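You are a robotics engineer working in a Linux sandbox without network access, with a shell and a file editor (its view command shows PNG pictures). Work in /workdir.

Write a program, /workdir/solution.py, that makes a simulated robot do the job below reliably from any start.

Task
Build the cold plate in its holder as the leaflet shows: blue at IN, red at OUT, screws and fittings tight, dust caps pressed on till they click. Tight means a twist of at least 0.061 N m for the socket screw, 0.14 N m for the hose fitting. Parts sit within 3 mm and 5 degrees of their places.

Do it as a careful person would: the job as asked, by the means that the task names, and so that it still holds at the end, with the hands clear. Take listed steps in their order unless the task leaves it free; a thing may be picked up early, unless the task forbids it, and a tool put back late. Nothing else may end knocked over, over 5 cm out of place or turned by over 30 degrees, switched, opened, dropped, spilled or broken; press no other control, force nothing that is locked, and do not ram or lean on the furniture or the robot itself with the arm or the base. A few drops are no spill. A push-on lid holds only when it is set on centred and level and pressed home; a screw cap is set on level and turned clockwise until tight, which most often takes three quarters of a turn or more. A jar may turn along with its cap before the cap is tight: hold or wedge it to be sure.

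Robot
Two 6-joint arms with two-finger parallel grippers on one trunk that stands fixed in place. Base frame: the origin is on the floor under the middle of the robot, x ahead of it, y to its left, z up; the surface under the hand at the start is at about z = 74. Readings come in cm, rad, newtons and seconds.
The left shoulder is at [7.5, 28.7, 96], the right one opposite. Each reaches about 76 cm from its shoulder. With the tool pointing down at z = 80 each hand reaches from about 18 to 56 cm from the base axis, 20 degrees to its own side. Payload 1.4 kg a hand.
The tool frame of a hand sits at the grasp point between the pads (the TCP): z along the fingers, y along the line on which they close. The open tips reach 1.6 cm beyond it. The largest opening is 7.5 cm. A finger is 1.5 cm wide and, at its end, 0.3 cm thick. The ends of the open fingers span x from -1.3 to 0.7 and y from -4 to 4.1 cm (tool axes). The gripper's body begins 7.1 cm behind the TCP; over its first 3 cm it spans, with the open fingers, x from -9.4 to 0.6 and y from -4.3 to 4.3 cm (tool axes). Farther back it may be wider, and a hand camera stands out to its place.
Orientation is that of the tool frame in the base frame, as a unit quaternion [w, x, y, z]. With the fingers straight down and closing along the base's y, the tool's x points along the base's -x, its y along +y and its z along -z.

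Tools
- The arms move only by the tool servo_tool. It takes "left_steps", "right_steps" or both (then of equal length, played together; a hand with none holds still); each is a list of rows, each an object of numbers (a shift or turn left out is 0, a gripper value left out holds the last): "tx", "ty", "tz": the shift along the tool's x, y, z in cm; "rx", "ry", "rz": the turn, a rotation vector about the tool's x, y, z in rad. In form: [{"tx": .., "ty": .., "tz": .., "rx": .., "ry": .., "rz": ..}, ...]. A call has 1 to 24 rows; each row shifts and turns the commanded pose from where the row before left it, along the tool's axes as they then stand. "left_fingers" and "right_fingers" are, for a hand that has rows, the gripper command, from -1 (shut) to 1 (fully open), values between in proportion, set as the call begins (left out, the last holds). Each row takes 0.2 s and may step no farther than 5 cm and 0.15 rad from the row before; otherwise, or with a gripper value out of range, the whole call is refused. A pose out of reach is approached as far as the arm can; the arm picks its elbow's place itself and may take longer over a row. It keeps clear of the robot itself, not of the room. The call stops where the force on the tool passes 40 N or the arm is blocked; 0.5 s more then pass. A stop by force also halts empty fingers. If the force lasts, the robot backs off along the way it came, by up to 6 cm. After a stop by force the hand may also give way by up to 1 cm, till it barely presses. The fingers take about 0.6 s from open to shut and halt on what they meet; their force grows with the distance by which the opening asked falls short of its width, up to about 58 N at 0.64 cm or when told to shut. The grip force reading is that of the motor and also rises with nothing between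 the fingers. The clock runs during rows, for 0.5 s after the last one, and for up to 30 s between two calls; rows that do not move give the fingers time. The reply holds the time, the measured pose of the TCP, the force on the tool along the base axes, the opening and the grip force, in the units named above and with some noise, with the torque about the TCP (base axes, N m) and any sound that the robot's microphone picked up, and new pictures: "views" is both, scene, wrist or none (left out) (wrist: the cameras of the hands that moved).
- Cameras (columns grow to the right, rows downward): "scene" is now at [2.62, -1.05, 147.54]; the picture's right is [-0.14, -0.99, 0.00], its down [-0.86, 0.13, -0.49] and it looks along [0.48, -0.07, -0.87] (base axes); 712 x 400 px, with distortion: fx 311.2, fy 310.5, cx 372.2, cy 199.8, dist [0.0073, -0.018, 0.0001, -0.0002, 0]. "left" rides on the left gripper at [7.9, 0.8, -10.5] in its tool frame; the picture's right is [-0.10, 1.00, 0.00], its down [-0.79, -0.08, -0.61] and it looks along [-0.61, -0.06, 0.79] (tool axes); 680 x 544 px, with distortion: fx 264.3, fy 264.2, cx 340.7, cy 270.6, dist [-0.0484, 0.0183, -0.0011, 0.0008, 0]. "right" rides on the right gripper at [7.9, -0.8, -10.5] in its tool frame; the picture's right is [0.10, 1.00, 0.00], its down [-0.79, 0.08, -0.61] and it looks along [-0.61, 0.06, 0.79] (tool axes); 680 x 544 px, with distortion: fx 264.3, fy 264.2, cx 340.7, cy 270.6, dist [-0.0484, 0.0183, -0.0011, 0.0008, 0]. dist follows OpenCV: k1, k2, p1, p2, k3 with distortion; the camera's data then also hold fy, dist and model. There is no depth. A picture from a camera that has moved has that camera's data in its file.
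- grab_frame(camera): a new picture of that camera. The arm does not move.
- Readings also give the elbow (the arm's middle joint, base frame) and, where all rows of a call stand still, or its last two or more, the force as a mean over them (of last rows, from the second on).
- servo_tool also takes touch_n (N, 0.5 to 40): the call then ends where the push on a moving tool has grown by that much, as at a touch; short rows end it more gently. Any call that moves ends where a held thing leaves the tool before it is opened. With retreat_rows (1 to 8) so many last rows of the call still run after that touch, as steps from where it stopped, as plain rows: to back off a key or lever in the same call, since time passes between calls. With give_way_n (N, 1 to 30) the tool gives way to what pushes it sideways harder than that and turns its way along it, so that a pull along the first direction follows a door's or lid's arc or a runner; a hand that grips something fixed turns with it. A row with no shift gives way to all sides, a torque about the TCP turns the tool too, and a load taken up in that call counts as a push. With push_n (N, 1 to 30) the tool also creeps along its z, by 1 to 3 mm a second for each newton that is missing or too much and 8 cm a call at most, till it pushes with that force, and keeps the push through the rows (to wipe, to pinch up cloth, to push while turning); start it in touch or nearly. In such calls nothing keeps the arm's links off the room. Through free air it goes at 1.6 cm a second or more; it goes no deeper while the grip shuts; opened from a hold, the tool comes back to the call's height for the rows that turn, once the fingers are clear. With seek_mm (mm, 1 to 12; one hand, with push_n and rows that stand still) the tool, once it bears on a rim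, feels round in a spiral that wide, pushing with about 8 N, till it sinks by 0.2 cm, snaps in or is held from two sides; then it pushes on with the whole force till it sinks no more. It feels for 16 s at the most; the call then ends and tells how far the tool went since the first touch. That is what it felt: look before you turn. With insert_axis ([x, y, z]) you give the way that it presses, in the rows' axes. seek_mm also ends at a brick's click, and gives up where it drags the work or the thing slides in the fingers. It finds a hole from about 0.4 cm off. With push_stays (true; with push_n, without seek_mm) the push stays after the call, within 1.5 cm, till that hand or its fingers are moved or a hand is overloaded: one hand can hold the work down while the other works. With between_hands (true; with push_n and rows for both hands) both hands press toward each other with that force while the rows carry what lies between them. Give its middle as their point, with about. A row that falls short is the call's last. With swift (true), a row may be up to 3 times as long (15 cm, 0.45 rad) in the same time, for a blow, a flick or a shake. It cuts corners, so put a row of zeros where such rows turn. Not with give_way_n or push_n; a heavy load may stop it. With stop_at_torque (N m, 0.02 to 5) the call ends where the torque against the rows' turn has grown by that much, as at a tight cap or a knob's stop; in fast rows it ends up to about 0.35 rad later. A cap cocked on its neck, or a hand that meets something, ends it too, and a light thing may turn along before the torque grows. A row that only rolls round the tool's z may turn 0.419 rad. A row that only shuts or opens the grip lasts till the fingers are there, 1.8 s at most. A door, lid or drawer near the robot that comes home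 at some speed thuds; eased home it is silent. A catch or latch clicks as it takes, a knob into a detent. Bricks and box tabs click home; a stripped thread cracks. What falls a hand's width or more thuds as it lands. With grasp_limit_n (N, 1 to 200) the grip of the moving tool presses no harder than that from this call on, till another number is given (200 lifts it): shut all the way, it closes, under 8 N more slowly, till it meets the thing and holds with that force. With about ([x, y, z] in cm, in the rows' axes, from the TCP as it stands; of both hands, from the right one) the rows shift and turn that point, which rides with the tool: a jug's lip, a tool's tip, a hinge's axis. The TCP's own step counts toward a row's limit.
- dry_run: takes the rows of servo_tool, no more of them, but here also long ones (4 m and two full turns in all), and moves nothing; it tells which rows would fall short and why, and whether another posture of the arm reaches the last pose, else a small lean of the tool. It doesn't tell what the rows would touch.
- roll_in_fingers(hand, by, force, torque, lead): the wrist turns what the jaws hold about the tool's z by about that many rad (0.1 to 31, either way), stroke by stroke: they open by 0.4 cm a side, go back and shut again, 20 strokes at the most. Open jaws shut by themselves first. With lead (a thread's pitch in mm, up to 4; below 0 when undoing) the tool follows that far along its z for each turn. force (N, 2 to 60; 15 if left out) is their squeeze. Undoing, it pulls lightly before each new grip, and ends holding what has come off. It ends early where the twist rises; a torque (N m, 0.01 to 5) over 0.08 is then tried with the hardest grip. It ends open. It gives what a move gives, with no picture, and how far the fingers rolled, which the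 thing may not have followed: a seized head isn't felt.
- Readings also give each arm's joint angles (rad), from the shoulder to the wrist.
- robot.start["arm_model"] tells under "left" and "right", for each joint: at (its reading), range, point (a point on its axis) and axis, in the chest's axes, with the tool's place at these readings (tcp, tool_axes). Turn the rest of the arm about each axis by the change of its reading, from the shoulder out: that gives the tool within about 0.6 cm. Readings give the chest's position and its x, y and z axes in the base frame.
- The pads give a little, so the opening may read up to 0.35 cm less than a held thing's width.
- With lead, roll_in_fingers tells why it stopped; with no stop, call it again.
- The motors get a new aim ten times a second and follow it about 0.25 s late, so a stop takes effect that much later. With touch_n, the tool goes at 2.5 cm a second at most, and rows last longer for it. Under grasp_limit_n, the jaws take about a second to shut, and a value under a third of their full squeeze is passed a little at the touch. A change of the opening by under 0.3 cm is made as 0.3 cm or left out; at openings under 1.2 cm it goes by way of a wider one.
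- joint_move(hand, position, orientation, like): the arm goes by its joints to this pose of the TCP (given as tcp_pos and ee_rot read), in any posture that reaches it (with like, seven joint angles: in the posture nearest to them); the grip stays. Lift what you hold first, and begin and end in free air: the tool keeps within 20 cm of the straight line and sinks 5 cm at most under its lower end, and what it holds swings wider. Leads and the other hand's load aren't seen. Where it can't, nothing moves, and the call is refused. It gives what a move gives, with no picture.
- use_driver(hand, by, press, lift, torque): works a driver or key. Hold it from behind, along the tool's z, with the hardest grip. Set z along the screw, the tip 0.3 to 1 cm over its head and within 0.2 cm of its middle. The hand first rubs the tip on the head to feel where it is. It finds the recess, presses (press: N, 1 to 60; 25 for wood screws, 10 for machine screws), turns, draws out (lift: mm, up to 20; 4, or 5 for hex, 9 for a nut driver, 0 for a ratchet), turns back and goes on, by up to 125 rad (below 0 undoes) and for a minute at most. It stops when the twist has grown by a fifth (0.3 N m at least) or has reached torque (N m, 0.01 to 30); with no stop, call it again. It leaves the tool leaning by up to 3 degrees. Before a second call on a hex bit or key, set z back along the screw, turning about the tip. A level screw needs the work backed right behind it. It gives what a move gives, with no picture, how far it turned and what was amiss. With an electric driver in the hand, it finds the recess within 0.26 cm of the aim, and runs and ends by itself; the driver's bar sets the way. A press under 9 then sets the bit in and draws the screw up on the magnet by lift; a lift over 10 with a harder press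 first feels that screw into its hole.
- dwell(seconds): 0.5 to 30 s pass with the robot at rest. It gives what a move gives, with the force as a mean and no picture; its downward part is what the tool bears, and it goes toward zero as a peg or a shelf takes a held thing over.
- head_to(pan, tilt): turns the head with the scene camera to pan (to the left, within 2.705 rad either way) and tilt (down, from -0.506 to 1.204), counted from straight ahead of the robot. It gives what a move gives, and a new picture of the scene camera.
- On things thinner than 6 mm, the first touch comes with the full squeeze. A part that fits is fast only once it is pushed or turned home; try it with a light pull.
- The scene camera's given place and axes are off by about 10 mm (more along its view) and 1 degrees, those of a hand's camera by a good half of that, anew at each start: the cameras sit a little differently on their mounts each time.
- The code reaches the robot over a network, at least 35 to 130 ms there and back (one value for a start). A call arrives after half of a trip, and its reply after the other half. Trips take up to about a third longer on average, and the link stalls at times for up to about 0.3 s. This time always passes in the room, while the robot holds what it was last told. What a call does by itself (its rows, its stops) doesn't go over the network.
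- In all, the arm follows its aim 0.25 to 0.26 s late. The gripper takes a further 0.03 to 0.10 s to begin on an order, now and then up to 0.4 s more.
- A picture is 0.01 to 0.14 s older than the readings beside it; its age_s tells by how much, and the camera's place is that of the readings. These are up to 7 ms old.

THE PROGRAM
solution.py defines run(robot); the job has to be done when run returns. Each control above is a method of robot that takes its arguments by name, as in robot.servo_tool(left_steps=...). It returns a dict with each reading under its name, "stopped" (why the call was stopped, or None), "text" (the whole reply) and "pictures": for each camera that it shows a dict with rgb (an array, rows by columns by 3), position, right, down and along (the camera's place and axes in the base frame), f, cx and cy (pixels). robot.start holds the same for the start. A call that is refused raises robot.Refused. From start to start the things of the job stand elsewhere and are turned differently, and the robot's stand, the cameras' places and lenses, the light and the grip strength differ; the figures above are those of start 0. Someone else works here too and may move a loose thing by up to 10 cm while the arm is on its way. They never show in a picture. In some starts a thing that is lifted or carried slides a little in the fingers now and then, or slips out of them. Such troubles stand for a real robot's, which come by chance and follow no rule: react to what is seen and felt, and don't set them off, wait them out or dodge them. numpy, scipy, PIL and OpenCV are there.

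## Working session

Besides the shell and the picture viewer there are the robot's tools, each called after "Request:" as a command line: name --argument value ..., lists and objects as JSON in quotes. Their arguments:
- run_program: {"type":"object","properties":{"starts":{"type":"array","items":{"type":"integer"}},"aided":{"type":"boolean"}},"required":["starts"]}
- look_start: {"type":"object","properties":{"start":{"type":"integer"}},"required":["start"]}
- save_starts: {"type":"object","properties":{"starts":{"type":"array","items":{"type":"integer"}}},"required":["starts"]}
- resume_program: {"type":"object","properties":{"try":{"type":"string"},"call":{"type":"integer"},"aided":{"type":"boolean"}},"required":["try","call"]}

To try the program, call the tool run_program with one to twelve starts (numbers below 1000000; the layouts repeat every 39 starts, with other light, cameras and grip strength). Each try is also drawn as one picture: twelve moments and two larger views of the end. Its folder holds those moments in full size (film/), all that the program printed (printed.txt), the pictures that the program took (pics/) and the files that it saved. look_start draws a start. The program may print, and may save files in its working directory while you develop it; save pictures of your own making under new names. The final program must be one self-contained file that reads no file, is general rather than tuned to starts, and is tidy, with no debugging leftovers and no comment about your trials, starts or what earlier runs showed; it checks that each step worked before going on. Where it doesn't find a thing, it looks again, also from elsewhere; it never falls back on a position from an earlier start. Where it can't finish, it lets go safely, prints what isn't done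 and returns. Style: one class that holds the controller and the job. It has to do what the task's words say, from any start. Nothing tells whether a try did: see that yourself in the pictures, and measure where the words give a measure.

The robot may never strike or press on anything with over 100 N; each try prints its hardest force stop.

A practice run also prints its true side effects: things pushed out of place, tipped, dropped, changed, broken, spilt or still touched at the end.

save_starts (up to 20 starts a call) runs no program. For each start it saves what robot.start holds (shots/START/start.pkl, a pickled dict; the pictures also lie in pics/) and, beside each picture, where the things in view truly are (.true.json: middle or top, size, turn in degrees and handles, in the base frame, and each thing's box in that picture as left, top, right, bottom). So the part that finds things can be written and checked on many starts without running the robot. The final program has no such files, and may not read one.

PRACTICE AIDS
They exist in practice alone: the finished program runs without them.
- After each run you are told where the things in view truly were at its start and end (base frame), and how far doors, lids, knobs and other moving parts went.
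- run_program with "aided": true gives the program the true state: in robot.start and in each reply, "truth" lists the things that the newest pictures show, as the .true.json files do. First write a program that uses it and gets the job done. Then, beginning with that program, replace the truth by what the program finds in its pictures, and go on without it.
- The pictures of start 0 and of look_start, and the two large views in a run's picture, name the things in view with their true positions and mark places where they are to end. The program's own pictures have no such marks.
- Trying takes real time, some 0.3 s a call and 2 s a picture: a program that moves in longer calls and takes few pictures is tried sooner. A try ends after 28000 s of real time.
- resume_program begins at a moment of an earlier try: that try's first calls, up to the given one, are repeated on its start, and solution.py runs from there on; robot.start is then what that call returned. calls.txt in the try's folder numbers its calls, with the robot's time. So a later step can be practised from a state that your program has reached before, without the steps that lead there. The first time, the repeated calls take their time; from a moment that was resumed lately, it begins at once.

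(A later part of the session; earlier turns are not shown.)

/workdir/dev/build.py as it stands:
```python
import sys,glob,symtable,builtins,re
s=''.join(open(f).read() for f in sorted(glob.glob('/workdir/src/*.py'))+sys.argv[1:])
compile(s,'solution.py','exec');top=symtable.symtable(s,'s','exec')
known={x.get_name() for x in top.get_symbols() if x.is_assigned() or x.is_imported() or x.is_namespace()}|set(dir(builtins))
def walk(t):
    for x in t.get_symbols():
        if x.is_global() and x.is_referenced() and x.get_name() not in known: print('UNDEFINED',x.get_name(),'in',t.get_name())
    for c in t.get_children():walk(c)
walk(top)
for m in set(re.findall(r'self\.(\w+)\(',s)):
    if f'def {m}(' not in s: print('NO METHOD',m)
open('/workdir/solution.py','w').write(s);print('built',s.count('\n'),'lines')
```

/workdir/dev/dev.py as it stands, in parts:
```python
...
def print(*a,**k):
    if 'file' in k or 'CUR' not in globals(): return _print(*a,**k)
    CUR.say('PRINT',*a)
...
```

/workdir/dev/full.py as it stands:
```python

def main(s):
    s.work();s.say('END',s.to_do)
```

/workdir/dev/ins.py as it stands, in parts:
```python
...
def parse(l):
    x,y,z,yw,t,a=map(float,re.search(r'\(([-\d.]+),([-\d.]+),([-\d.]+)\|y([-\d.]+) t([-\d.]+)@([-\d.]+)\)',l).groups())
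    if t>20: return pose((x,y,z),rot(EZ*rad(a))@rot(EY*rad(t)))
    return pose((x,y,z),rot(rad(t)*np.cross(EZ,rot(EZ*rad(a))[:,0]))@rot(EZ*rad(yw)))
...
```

```bash
cd /workdir && wc -l src/*.py dev/dev.py dev/full.py && python dev/build.py dev/dev.py dev/full.py && python -c "import ast;ast.parse(open('solution.py').read());print('ok')" && cat src/00_head.py src/10_geometry.py src/20_vision.py
```

```text
    12 src/00_head.py
   214 src/10_geometry.py
   251 src/20_vision.py
   322 src/30_parts.py
   266 src/40_motion.py
   213 src/50_sight.py
   147 src/55_survey.py
   212 src/60_handling.py
   297 src/70_job.py
   140 dev/dev.py
     3 dev/full.py
  2077 total
UNDEFINED CUR in misfit
UNDEFINED CUR in print
built 2077 lines
ok
"""Builds the cold plate in its holder with two soft arms and their hand cameras."""

import contextlib
import functools
import itertools
import math
from types import SimpleNamespace

import cv2
import numpy as np
from scipy.spatial.transform import Rotation

# ----------------------------------------------------------------------------------------------
# Poses (4 x 4, cm) and the arms' kinematics
# ----------------------------------------------------------------------------------------------

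HANDS = ("left", "right")
SIDE = {"left": 1.0, "right": -1.0}
OTHER = {"left": "right", "right": "left"}
EX, EY, EZ = np.eye(3)
DOWN = np.diag([-1.0, 1.0, -1.0])
UPPER_ARM, FOREARM, FOREARM_BEND = 26.4, math.hypot(24.5, 6.0), math.atan2(6.0, 24.5)
WRIST_TO_TCP = np.array([4.4, 0.0, 16.63])
JOINT_LOW = np.array([-1.6, -0.9, 0.50, -1.40, 0.18, -1.92])
JOINT_HIGH = np.array([1.6, 1.9, 2.85, 1.40, 2.96, 1.92])
CAMERA = np.array([7.9, 0.0, -10.5])
PINCH = np.array([0.0, 0.0, 1.2])
TABLE, REACH = 74.0, 66.0


def unit(v):
    v = np.asarray(v, float)
    return v / np.maximum(np.linalg.norm(v, axis=-1, keepdims=True), 1e-12)


def norm(v):
    return np.linalg.norm(v, axis=-1)


def rot(vector):
    return cv2.Rodrigues(np.asarray(vector, float))[0]


def rotvec(matrix):
    return Rotation.from_matrix(matrix).as_rotvec()


def pose(position=(0.0, 0.0, 0.0), rotation=np.eye(3)):
    T = np.eye(4)
    T[:3, :3], T[:3, 3] = rotation, position
    return T


def inverse(T):
    return pose(-T[:3, :3].T @ T[:3, 3], T[:3, :3].T)


def apply(T, points):
    return np.asarray(points, float) @ T[:3, :3].T + T[:3, 3]


def shifted(T, shift):
    return pose(T[:3, 3] + shift, T[:3, :3])


def nudged(T, step):
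    """T shifted by step[:3] and turned about its own origin by step[3:], both in outer axes."""
    return pose(T[:3, 3] + step[:3], rot(step[3:]) @ T[:3, :3])


def offset(A, B):
    """The step that nudges pose A into pose B."""
    return np.r_[B[:3, 3] - A[:3, 3], rotvec(B[:3, :3] @ A[:3, :3].T)]


def turned_about(T, point, vector):
    R = rot(vector)
    return pose(point + R @ (T[:3, 3] - point), R @ T[:3, :3])


def flat(x, y, z, yaw):
    return pose((x, y, z), rot(EZ * yaw))


def yaw_of(v):
    return math.atan2(v[1], v[0])


def wrap(angle, period=2 * math.pi):
    return (angle + period / 2) % period - period / 2


def nearer_hand(point):
    return "left" if point[1] > 0 else "right"


def attitude(heading, lean):
    """Tool axes with the fingers leaning out of the vertical toward the heading, jaws level."""
    return rot(EZ * heading) @ DOWN @ rot(-EY * lean)


def lever(arm):
    """Carries a step of a pose over to a point that lies by arm from the pose's origin."""
    M = np.eye(6)
    M[:3, 3:] = ((0, arm[2], -arm[1]), (-arm[2], 0, arm[0]), (arm[1], -arm[0], 0))
    return M


def arm_chain(hand, q):
    """Points on the six joint axes, the axes, the tool pose and the links' turns at joint angles q."""
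    s = SIDE[hand]
    links = ((6, 30 * s, 96), (2, 0, 0), (0, 0, UPPER_ARM), (24.5, 0, 6), (0, 0, -7.4), (0, 0, 0))
    turns = q - np.array([0, 0, 1, 1, 1, 0]) * math.pi / 2
    p, R, points, axes, frames = np.zeros(3), np.eye(3), [], [], []
    for link, axis, turn in zip(links, (-s * EZ, EY, EY, EY, s * EX, s * EZ), turns):
        p = p + R @ link
        points.append(p)
        axes.append(R @ axis)
        frames.append(R)
        R = R @ rot(axis * turn)
    R = R @ DOWN
    return np.array(points), np.array(axes), pose(p + R @ WRIST_TO_TCP, R), frames


def forward(hand, q):
    return arm_chain(hand, q)[2]


def jacobian(hand, q):
    points, axes, T, _ = arm_chain(hand, q)
    return np.vstack([np.cross(axes, T[:3, 3] - points).T, axes.T])


def joints_for(hand, T):
    """Joint angles for one tool pose or many; out of reach, the elbow's angle falls below its range."""
    s, R = SIDE[hand], T[..., :3, :3]
    x, y, z = np.moveaxis(T[..., :3, 3] - R @ WRIST_TO_TCP - (6, 30 * s, 96), -1, 0)
    swing = np.arctan2(y, x)
    cos, sin = np.cos(swing)[..., None], np.sin(swing)[..., None]
    ahead, aside = cos * R[..., 0, :] + sin * R[..., 1, :], cos * R[..., 1, :] - sin * R[..., 0, :]
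    pitch = np.arctan2(-ahead[..., 2], -R[..., 2, 2])
    r, z = np.hypot(x, y) - 2 + 7.4 * np.sin(pitch), z + 7.4 * np.cos(pitch)
    c = (r * r + z * z - UPPER_ARM ** 2 - FOREARM ** 2) / (2 * UPPER_ARM * FOREARM)
    bend = np.arccos(np.clip(c, -1, 1)) - np.maximum(c - 1, 0)
    shoulder = np.arctan2(r, z) - np.arctan2(FOREARM * np.sin(bend), UPPER_ARM + FOREARM * np.cos(bend))
    elbow = bend + FOREARM_BEND
    return np.stack([-s * swing, shoulder, elbow, pitch + math.pi - shoulder - elbow,
                     np.arccos(np.clip(-s * aside[..., 2], -1, 1)), s * np.arctan2(-aside[..., 0], aside[..., 1])], -1)


def joint_room(q):
    """How far the joint nearest to an end of its working range is from that end (rad)."""
    return np.minimum(q - JOINT_LOW, JOINT_HIGH - q).min(-1)


# What sets the true tool apart from the one that is read: the joints' zeros, the place and tilt of
# each link, the wrist's flex, and last the camera's seat on its mount.
ERROR_SPREAD = np.r_[[0.01] * 3, [0.04] * 3, 2.5, 2.5, 0.5, 0.012, 0.012, 0.025, ([0.08] * 3 + [0.0014] * 3) * 5,
                     [0.005] * 3, [0.7] * 3, [0.008] * 3]
ERROR_MEAN = np.r_[np.zeros(42), -0.002, -0.006, 0, np.zeros(6)]


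def true_tool(hand, q, errors):
    """The true tool pose at the joint readings q, and its steps per change of each error."""
    points, axes, T, frames = arm_chain(hand, q + errors[:6])
    levers = [lever(T[:3, 3] - p) for p in points]
    J = np.array([M[:, 3:] @ axis for M, axis in zip(levers, axes)]).T
    load = 0.06 * np.cross(points - apply(T, (-4.2, 0, -9)), axes)[:, 2]
    links = [np.hstack([M[:, :3] @ R, M[:, 3:] @ R]) for M, R in zip(levers, frames)]
    slopes = np.hstack([J, *links, (J * load)[:, 3:], np.zeros((6, 6))])
    return nudged(T, slopes[:, 6:] @ errors[6:]), slopes


def camera_mount(hand, errors):
    """The pose of a hand's camera in its tool frame."""
    tilted = np.array([[0, -0.791, -0.612], [1, 0, 0], [0, -0.612, 0.791]])
    drawn = pose(CAMERA + EY * 0.8 * SIDE[hand], rot(EZ * 0.098 * SIDE[hand]) @ rot(rotvec(tilted)))
    return nudged(drawn, errors[-6:])


# The trunk, the neck and the shoulders, with the margin that the robot itself keeps round them.
ROBOT_BOXES = [(pose((0, 0, 70)), (17, 45, 22.3)), (pose((0, 0, 120)), (7, 9, 40)),
               (pose((6, 30, 100)), (9, 8, 11)), (pose((6, -30, 100)), (9, 8, 11))]
TIP_BALLS, FINGER_BALLS = 14, 26


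def hand_balls(hand, opening):
    """Balls (x, y, z, radius) in the tool frame that outline the gripper; the fingers come first."""
    finger = ((0.57, 0.0, 1.55, 0), (0.57, 0.28, 1.55, 0), (-0.6, 0.0, 1.55, 0), (-0.6, 0.28, 1.55, 0),
              (0.32, 0.25, 0.5, 0.25), (-1.0, 0.17, 0.8, 0.17), (-1.55, 0.25, 0, 0.25), (0.2, 0.4, -0.6, 0.37),
              (0.1, 0.5, -1.7, 0.47), (-0.2, 0.85, -3.2, 0.77), (-0.5, 1.2, -4.7, 1.07), (-2.2, 0.3, -0.8, 0.3),
              (-2.85, 0.4, -1.6, 0.35), (-3.65, 0.5, -2.5, 0.4), (-4.4, 0.6, -3.4, 0.45), (-5.5, 0.65, -4.2, 0.6),
              (-6.6, 0.7, -5.1, 0.8), (-8.2, 1.0, -6.6, 1.7))
    balls = [(x, s * (opening / 2 + y), z, r) for x, y, z, r in finger for s in (1, -1)]
    balls += [(x, y, -8.6, 1.7) for x in (-7.9, -4.4, -0.9) for y in (-3.2, 0, 3.2)]
    balls += [(-4.4, 0, z, 3.6) for z in (-12, -16.6)]
    balls += [(x, y + 0.8 * SIDE[hand], z, 0.6) for y in (-1.7, 0, 1.7)
              for x, z in ((9.3, -10.7), (9.3, -12.8), (6.8, -11.6), (3.5, -11.5))]
    return np.array(balls)


def arm_balls(hand, q):
    """Balls in the base frame that outline the wrist's motors, the forearm and the elbow."""
    points, axes, _, frames = arm_chain(hand, q)
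    outward = SIDE[hand] * axes[4]
    centres = [points[4] + 3.5 * outward, points[4] + 7.5 * outward, points[3] + 4 * outward]
    centres += [points[3] - back * frames[3][:, 0] for back in (0, 4.5, 9, 13.5, 18.5)] + [points[2]]
    return np.c_[centres, [4.0] * 7 + [5.5] * 2]


def box_gaps(balls, frames, halves):
    """The gap between each box (its pose and half sizes) and each ball."""
    beyond = np.abs((balls[None, :, :3] - frames[:, None, :3, 3]) @ frames[:, :3, :3]) - halves[:, None]
    return norm(np.maximum(beyond, 0)) + np.minimum(beyond.max(2), 0) - balls[:, 3]


def obstructed(eye, points, boxes):
    """Tells for each point if a box stands between it and the eye."""
    frames, halves = np.array([b[0] for b in boxes]), np.array([b[1] for b in boxes])[:, None] - 0.03
    start = (eye - frames[:, None, :3, 3]) @ frames[:, :3, :3]
    way = (points - eye) @ frames[:, :3, :3] + 1e-9
    a, b = (-halves - start) / way, (halves - start) / way
    enter, leave = np.minimum(a, b).max(2), np.maximum(a, b).min(2)
    return np.any((enter < leave) & (leave > 0) & (enter < 1 - 0.12 / norm(way)), 0)


# ----------------------------------------------------------------------------------------------
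# Cameras, and fitting the edges of a known shape to pictures
# ----------------------------------------------------------------------------------------------

# Colour directions in which the inside of an edge differs from its outside; ANY takes any change.
ANY = (0.0, 0.0, 0.0)
DARK = (-0.58, -0.58, -0.58)
BRIGHT = (0.58, 0.58, 0.58)
YELLOW = (0.7, 0.7, -1.0)
RED = (1.0, -1.0, 0.0)
BLUE = (-1.0, 0.0, 1.0)
GREEN = (-1.0, 1.0, 0.0)
BORDER = 80
RESTING = (0.5, 0.5, 0.1, 0.015, 0.015, 0.2)


def make_view(picture, T=None):
    """A picture made ready for measuring, taken from pose T or else from where its data say."""
    if T is None:
        T = pose(picture["position"], rot(rotvec(np.array([picture[k] for k in ("right", "down", "along")]).T)))
    image = np.asarray(picture["rgb"], np.float32) / 200
    smooth = cv2.GaussianBlur(image, (0, 0), 0.8)
    slopes = [np.pad(cv2.Sobel(smooth, -1, dx, 1 - dx, scale=0.35), ((BORDER,) * 2, (BORDER,) * 2, (0, 0)))
              for dx in (1, 0)]
    hidden = np.pad(np.zeros(np.subtract(image.shape[:2], 8), np.uint8), 4, constant_values=255)
    return SimpleNamespace(T=T, image=image, slopes=slopes, hidden=hidden, f=np.array([picture["f"], picture["fy"]]),
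                           c=np.array([picture["cx"], picture["cy"]]), dist=np.array(picture["dist"], float))


def project(view, points):
    X = (np.asarray(points, float) - view.T[:3, 3]) @ view.T[:3, :3]
    depth = np.maximum(X[..., 2], 1e-3)
    x, y = X[..., 0] / depth, X[..., 1] / depth
    k1, k2, p1, p2, _ = view.dist
    r = np.minimum(x * x + y * y, 3.2)
    gain = 1 + r * (k1 + r * k2)
    u = x * gain + 2 * p1 * x * y + p2 * (r + 2 * x * x)
    v = y * gain + 2 * p2 * x * y + p1 * (r + 2 * y * y)
    return np.clip(np.stack([u, v], -1) * view.f + view.c, -9999, 9999)


def rays(view, pixels):
    K = np.array([[view.f[0], 0, view.c[0]], [0, view.f[1], view.c[1]], [0, 0, 1]])
    xy = cv2.undistortPoints(np.asarray(pixels, float).reshape(-1, 1, 2), K, view.dist)[:, 0]
    return unit(np.c_[xy, np.ones(len(xy))] @ view.T[:3, :3].T)


def sample(image, pixels, outside=0):
    pixels = np.asarray(pixels, np.float32)
    if not pixels.size:
        return np.zeros(pixels.shape[:-1] + image.shape[2:])
    grid = pixels if pixels.ndim == 3 else pixels[None]
    values = cv2.remap(image, grid[..., 0], grid[..., 1], cv2.INTER_LINEAR, borderValue=(outside,) * 3)
    return values if pixels.ndim == 3 else values[0]


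def colour_cue(image, hues):
    """How much each pixel shows a hue of that range (degrees); with no range, how sharply the grey changes there."""
    hue, saturation, value = cv2.split(cv2.cvtColor(cv2.GaussianBlur(image, (0, 0), 0.8), cv2.COLOR_RGB2HSV))
    vivid = np.clip((saturation * value / (value + 0.1) - 0.08) / 0.2, 0, 1)
    if hues:
        return vivid * ((hue - hues[0]) % 360 < hues[1] - hues[0])
    relief = cv2.morphologyEx(value, cv2.MORPH_GRADIENT, np.ones((5, 5)))
    return np.clip((relief - 0.08) / 0.25, 0, 1) * (1 - cv2.dilate(vivid, np.ones((7, 7))))


def edge(points, tangents, outward, tint):
    """Edge samples, one a row: place, direction, a vector toward the outside, colour direction."""
    return np.hstack(np.broadcast_arrays(points, tangents, outward, np.asarray(tint, float)))


def line_edge(a, b, outward, tint, spacing=0.2, trim=0.12):
    a, b = np.asarray(a, float), np.asarray(b, float)
    length = norm(b - a)
    count = max(1, round((length - 2 * trim) / spacing))
    along = trim + (np.arange(count) + 0.5) / count * (length - 2 * trim)
    return edge(a + along[:, None] * unit(b - a), unit(b - a), outward, tint)


def ring_edge(centre, radius, tint, count=16):
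    angles = (np.arange(count) + 0.5) * 2 * math.pi / count
    out = np.c_[np.cos(angles), np.sin(angles), np.zeros(count)]
    return edge(np.asarray(centre, float) + radius * out, np.cross(EZ, out), out, tint)


def corners(half):
    return [np.array([a * half[0], b * half[1], 0]) for a in (1, -1) for b in (1, -1)]


def sides(half):
    """The four sides of a rectangle: outward direction and both ends."""
    for n, t, a, b in ((EX, EY, *half), (-EX, EY, *half), (EY, EX, *half[::-1]), (-EY, EX, *half[::-1])):
        yield n, n * a - t * b, n * a + t * b


def patch_edge(centre, half, tint, spacing=0.2):
    return np.vstack([line_edge(a + centre, b + centre, n, tint, spacing) for n, a, b in sides(half)])


def edges_in_picture(view, T, edges):
    """Each edge sample's place, pixel, directions along and outward, and outward pixels per cm of shift."""
    R = T[:3, :3]
    points = apply(T, edges[:, :3])
    across = unit(np.cross(points - view.T[:3, 3], edges[:, 3:6] @ R.T))
    across *= np.sign(np.sum(across * (edges[:, 6:9] @ R.T), 1))[:, None]
    pixels = project(view, points)
    along = unit(project(view, points + 0.01 * edges[:, 3:6] @ R.T) - pixels)
    normal = along[:, ::-1] * (1, -1)
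    gain = np.sum(normal * (project(view, points + 0.01 * across) - pixels), 1, keepdims=True) / 0.01
    return points, pixels, along, normal * np.sign(gain), across * np.abs(gain)


def measure_edges(view, T, edges, reach):
    """Looks across each projected edge sample for the picture's edge.

    Gives the samples' pixel shifts per step of the pose, the shifts found, and the edges' contrast.
    """
    points, pixels, along, normal, slope = edges_in_picture(view, T, edges)
    seen = sample(view.hidden, pixels, 255) == 0
    if not seen.any():
        return np.zeros((0, 6)), np.zeros(0), np.zeros(0), seen
    rows = np.hstack([slope, np.cross(points - T[:3, 3], slope)])[seen]
    steps = np.arange(-2 * reach - 3, 2 * reach + 4) / 2
    strip = pixels[seen, None] + normal[seen, None] * steps[:, None]
    profile = sum(sample(view.image, strip + k * along[seen, None]) for k in (-1, 0, 1)) / 3
    change = profile[:, :-4] - profile[:, 4:]
    tint = edges[seen, None, 9:]
    contrast = np.where(np.any(tint, 2), np.sum(change * tint, 2), norm(change))
    before, here, after = contrast[:, :-2], contrast[:, 1:-1], contrast[:, 2:]
    steps = steps[3:-3]
    peaks = np.where((here >= before) & (here > after), np.maximum(here, 0), 0)
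    best = (np.arange(len(rows)), np.argmax(peaks * np.exp(-(steps / reach) ** 2), 1))
    curve = np.minimum(before[best] - 2 * here[best] + after[best], -1e-6)
    shift = steps[best[1]] + np.clip(0.25 * (before[best] - after[best]) / curve, -0.25, 0.25)
    return rows, shift, peaks[best], seen


def fit_pose(views, T, outline, spread, reaches=(6, 3, 2), basis=np.eye(6)):
    """Refines pose T of a shape against the views.

    outline(eye) gives the shape's edges as seen from a point in its own frame. The pose may change
    along the columns of basis, by about spread each.
    """
    start, belief = T, np.diag(1 / np.square(spread))
    reduce = np.linalg.pinv(basis)
    for reach in reaches:
        found = [measure_edges(v, T, outline(apply(inverse(T), v.T[:3, 3])), reach) for v in views]
        rows, shift, contrast = (np.concatenate([f[k] for f in found]) for k in range(3))
        rows, trust = rows @ basis, np.clip(contrast / 0.1 - 0.15, 0, 1)
        moved, step = reduce @ offset(start, T), np.zeros(basis.shape[1])
        for scale in np.geomspace(reach, max(0.5, reach / 6), 5):
            weight = trust / (1 + ((shift - rows @ step) / scale) ** 2) ** 2 / max(3 * scale, 2) ** 2
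            info = rows.T @ (rows * weight[:, None])
            step = np.linalg.solve(info + belief, rows.T @ (weight * shift) - belief @ moved)
        T = nudged(T, basis @ step)
    match = trust * np.exp(-0.5 * ((shift - rows @ step) / 0.8) ** 2)
    return SimpleNamespace(T=T, info=info, count=len(match), score=float(match.sum() / max(len(match), 25)))


def sweep(view, guesses, outline, radius):
    """Slides the outline of each guessed pose over the picture, by up to radius cm.

    Gives pairs of a guess and the pose it slid to, the best match first.
    """
    eye, matches = view.T[:3, 3], []
    for T in guesses:
        depth = (T[:3, 3] - eye) @ view.T[:3, 2]
        edges = outline(apply(inverse(T), eye))
        edges = edges[::len(edges) // 120 + 1]
        _, pixels, _, normal, _ = edges_in_picture(view, T, edges)
        seen = sample(view.hidden, pixels, 255) == 0
        if depth < 3 or seen.sum() < 6:
            continue
        reach = min(int(radius * view.f[0] / depth) + 1, BORDER)
        total = np.zeros((2 * reach + 1, 2 * reach + 1), np.float32)
        for (u, v), n, tint in zip(np.rint(pixels[seen]).astype(int) + BORDER, normal[seen].tolist(), edges[seen, 9:]):
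            window = np.s_[v - reach:v + reach + 1, u - reach:u + reach + 1]
            change = view.slopes[0][window] * -n[0] - view.slopes[1][window] * n[1]
            contrast = np.maximum(change @ tint.astype(np.float32), 0) if tint.any() else norm(change)
            total += contrast / (contrast + 0.15)
        _, best, _, (u, v) = cv2.minMaxLoc(total)
        shift = view.T[:3, :2] @ ((u - reach, v - reach) / view.f) * depth
        matches.append((best / (seen.sum() + 8), T, shifted(T, shift)))
    return [match[1:] for match in sorted(matches, key=lambda match: -match[0])]


def scan(views, T, outline, shifts):
    """How well a shape's edges show in the views, from 0 to 1, for each shift of the pose T."""
    total, count = 0, 20
    for view in views:
        edges = outline(apply(inverse(T), view.T[:3, 3]))
        edges = edges[::len(edges) // 120 + 1]
        points, _, _, normal, _ = edges_in_picture(view, T, edges)
        pixels = project(view, points + shifts[:, None])
        change = -sum(sample(slope, pixels + BORDER) * n[:, None] for slope, n in zip(view.slopes, normal.T))
        contrast = np.where(edges[:, 9:].any(1), np.maximum(np.sum(change * edges[:, 9:], 2), 0), norm(change))
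        seen = sample(view.hidden, pixels, 255) == 0
        total, count = total + np.sum(seen * contrast / (contrast + 0.15), 1), count + seen.sum(1)
    return total / count


def on_level(eye, point, height):
    """Where the line from the eye through the point is at that height."""
    return eye + (point - eye) * ((height - eye[2]) / (point[..., 2:] - eye[2]))


def best_fit(views, guesses, shape, radius, spread, basis=np.eye(6), outline_at=None):
    """The best fit of a shape to the views, from guesses that may be so many cm off along the level.

    outline_at(T) gives the shape's outline less what is hidden at that pose.
    """
    fits = [SimpleNamespace(T=guesses[0], score=0.0, count=0, sign=0.0)]
    for view in views:
        for guess, T in sweep(view, guesses, shape.outline, radius)[:6]:
            centre, level = (apply(S, EZ * shape.height / 2) for S in (T, guess))
            if unit(centre - view.T[:3, 3])[2] < -0.5:
                T = shifted(T, on_level(view.T[:3, 3], centre, level[2]) - centre)
            outline = outline_at(T) if outline_at else shape.outline
            fit = fit_pose(views, T, outline, spread, (6, 3, 2, 2), basis)
            if len(views) > 1:
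                singles = [fit_pose([v], fit.T, outline, (0.07,) * 3, (3, 2), np.eye(6)[:, :3]) for v in views]
                fit.score = sum(one.score * one.count for one in singles) / max(sum(one.count for one in singles), 1)
            unhidden = sum(len(shape.outline(apply(inverse(T), v.T[:3, 3]))) for v in views)
            fit.score *= min(2.5 * fit.count / max(unhidden, 25), 1)
            fit.sign = np.mean([shape.telltale(v, fit.T) for v in views]) if shape.telltale else 0.0
            fits.append(fit)
    return max(fits, key=lambda fit: fit.score + 0.2 * fit.sign)


def turned_outline(profile, eye, spacing=0.1):
    """Visible edges of a body of revolution about z; a profile row is z0, r0, z1, r1, colour direction."""
    bearing, distance = yaw_of(eye), max(math.hypot(eye[0], eye[1]), 1e-6)
    edges = []
    for k, (z0, r0, z1, r1, tint) in enumerate(profile):
        grazing = (r0 + (r1 - r0) * (eye[2] - z0) / (z1 - z0)) / distance
        for sign in (1, -1) if abs(grazing) < 0.95 else ():
            out = rot(EZ * (bearing + sign * math.acos(grazing)))[:, 0]
            edges.append(line_edge(r0 * out + z0 * EZ, r1 * out + z1 * EZ, out, tint, spacing, 0.04))
        for z, r, end in ((z0, r0, -1), (z1, r1, 1)):
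            if 0 <= k + end < len(profile) and profile[k + end][2 - end] > r - 0.1:
                continue
            rim = ring_edge(z * EZ, r, tint, 24)
            wall_shows = rim[:, 6:8] @ eye[:2] / distance > grazing
            edges.append(rim[wall_shows != (end * (eye[2] - z) > 0)])
    edges = np.vstack(edges)
    path = edges[:, None, :3] + unit(eye - edges[:, None, :3]) * np.arange(0.1, 3, 0.1)[:, None]
    heights = np.ravel([(row[0] + 0.01, row[2] - 0.01) for row in profile])
    radii = np.interp(path[..., 2], heights, np.ravel([(row[1], row[3]) for row in profile]), 0, 0)
    return edges[np.all(norm(path[..., :2]) > radii - 0.02, 1)]
```

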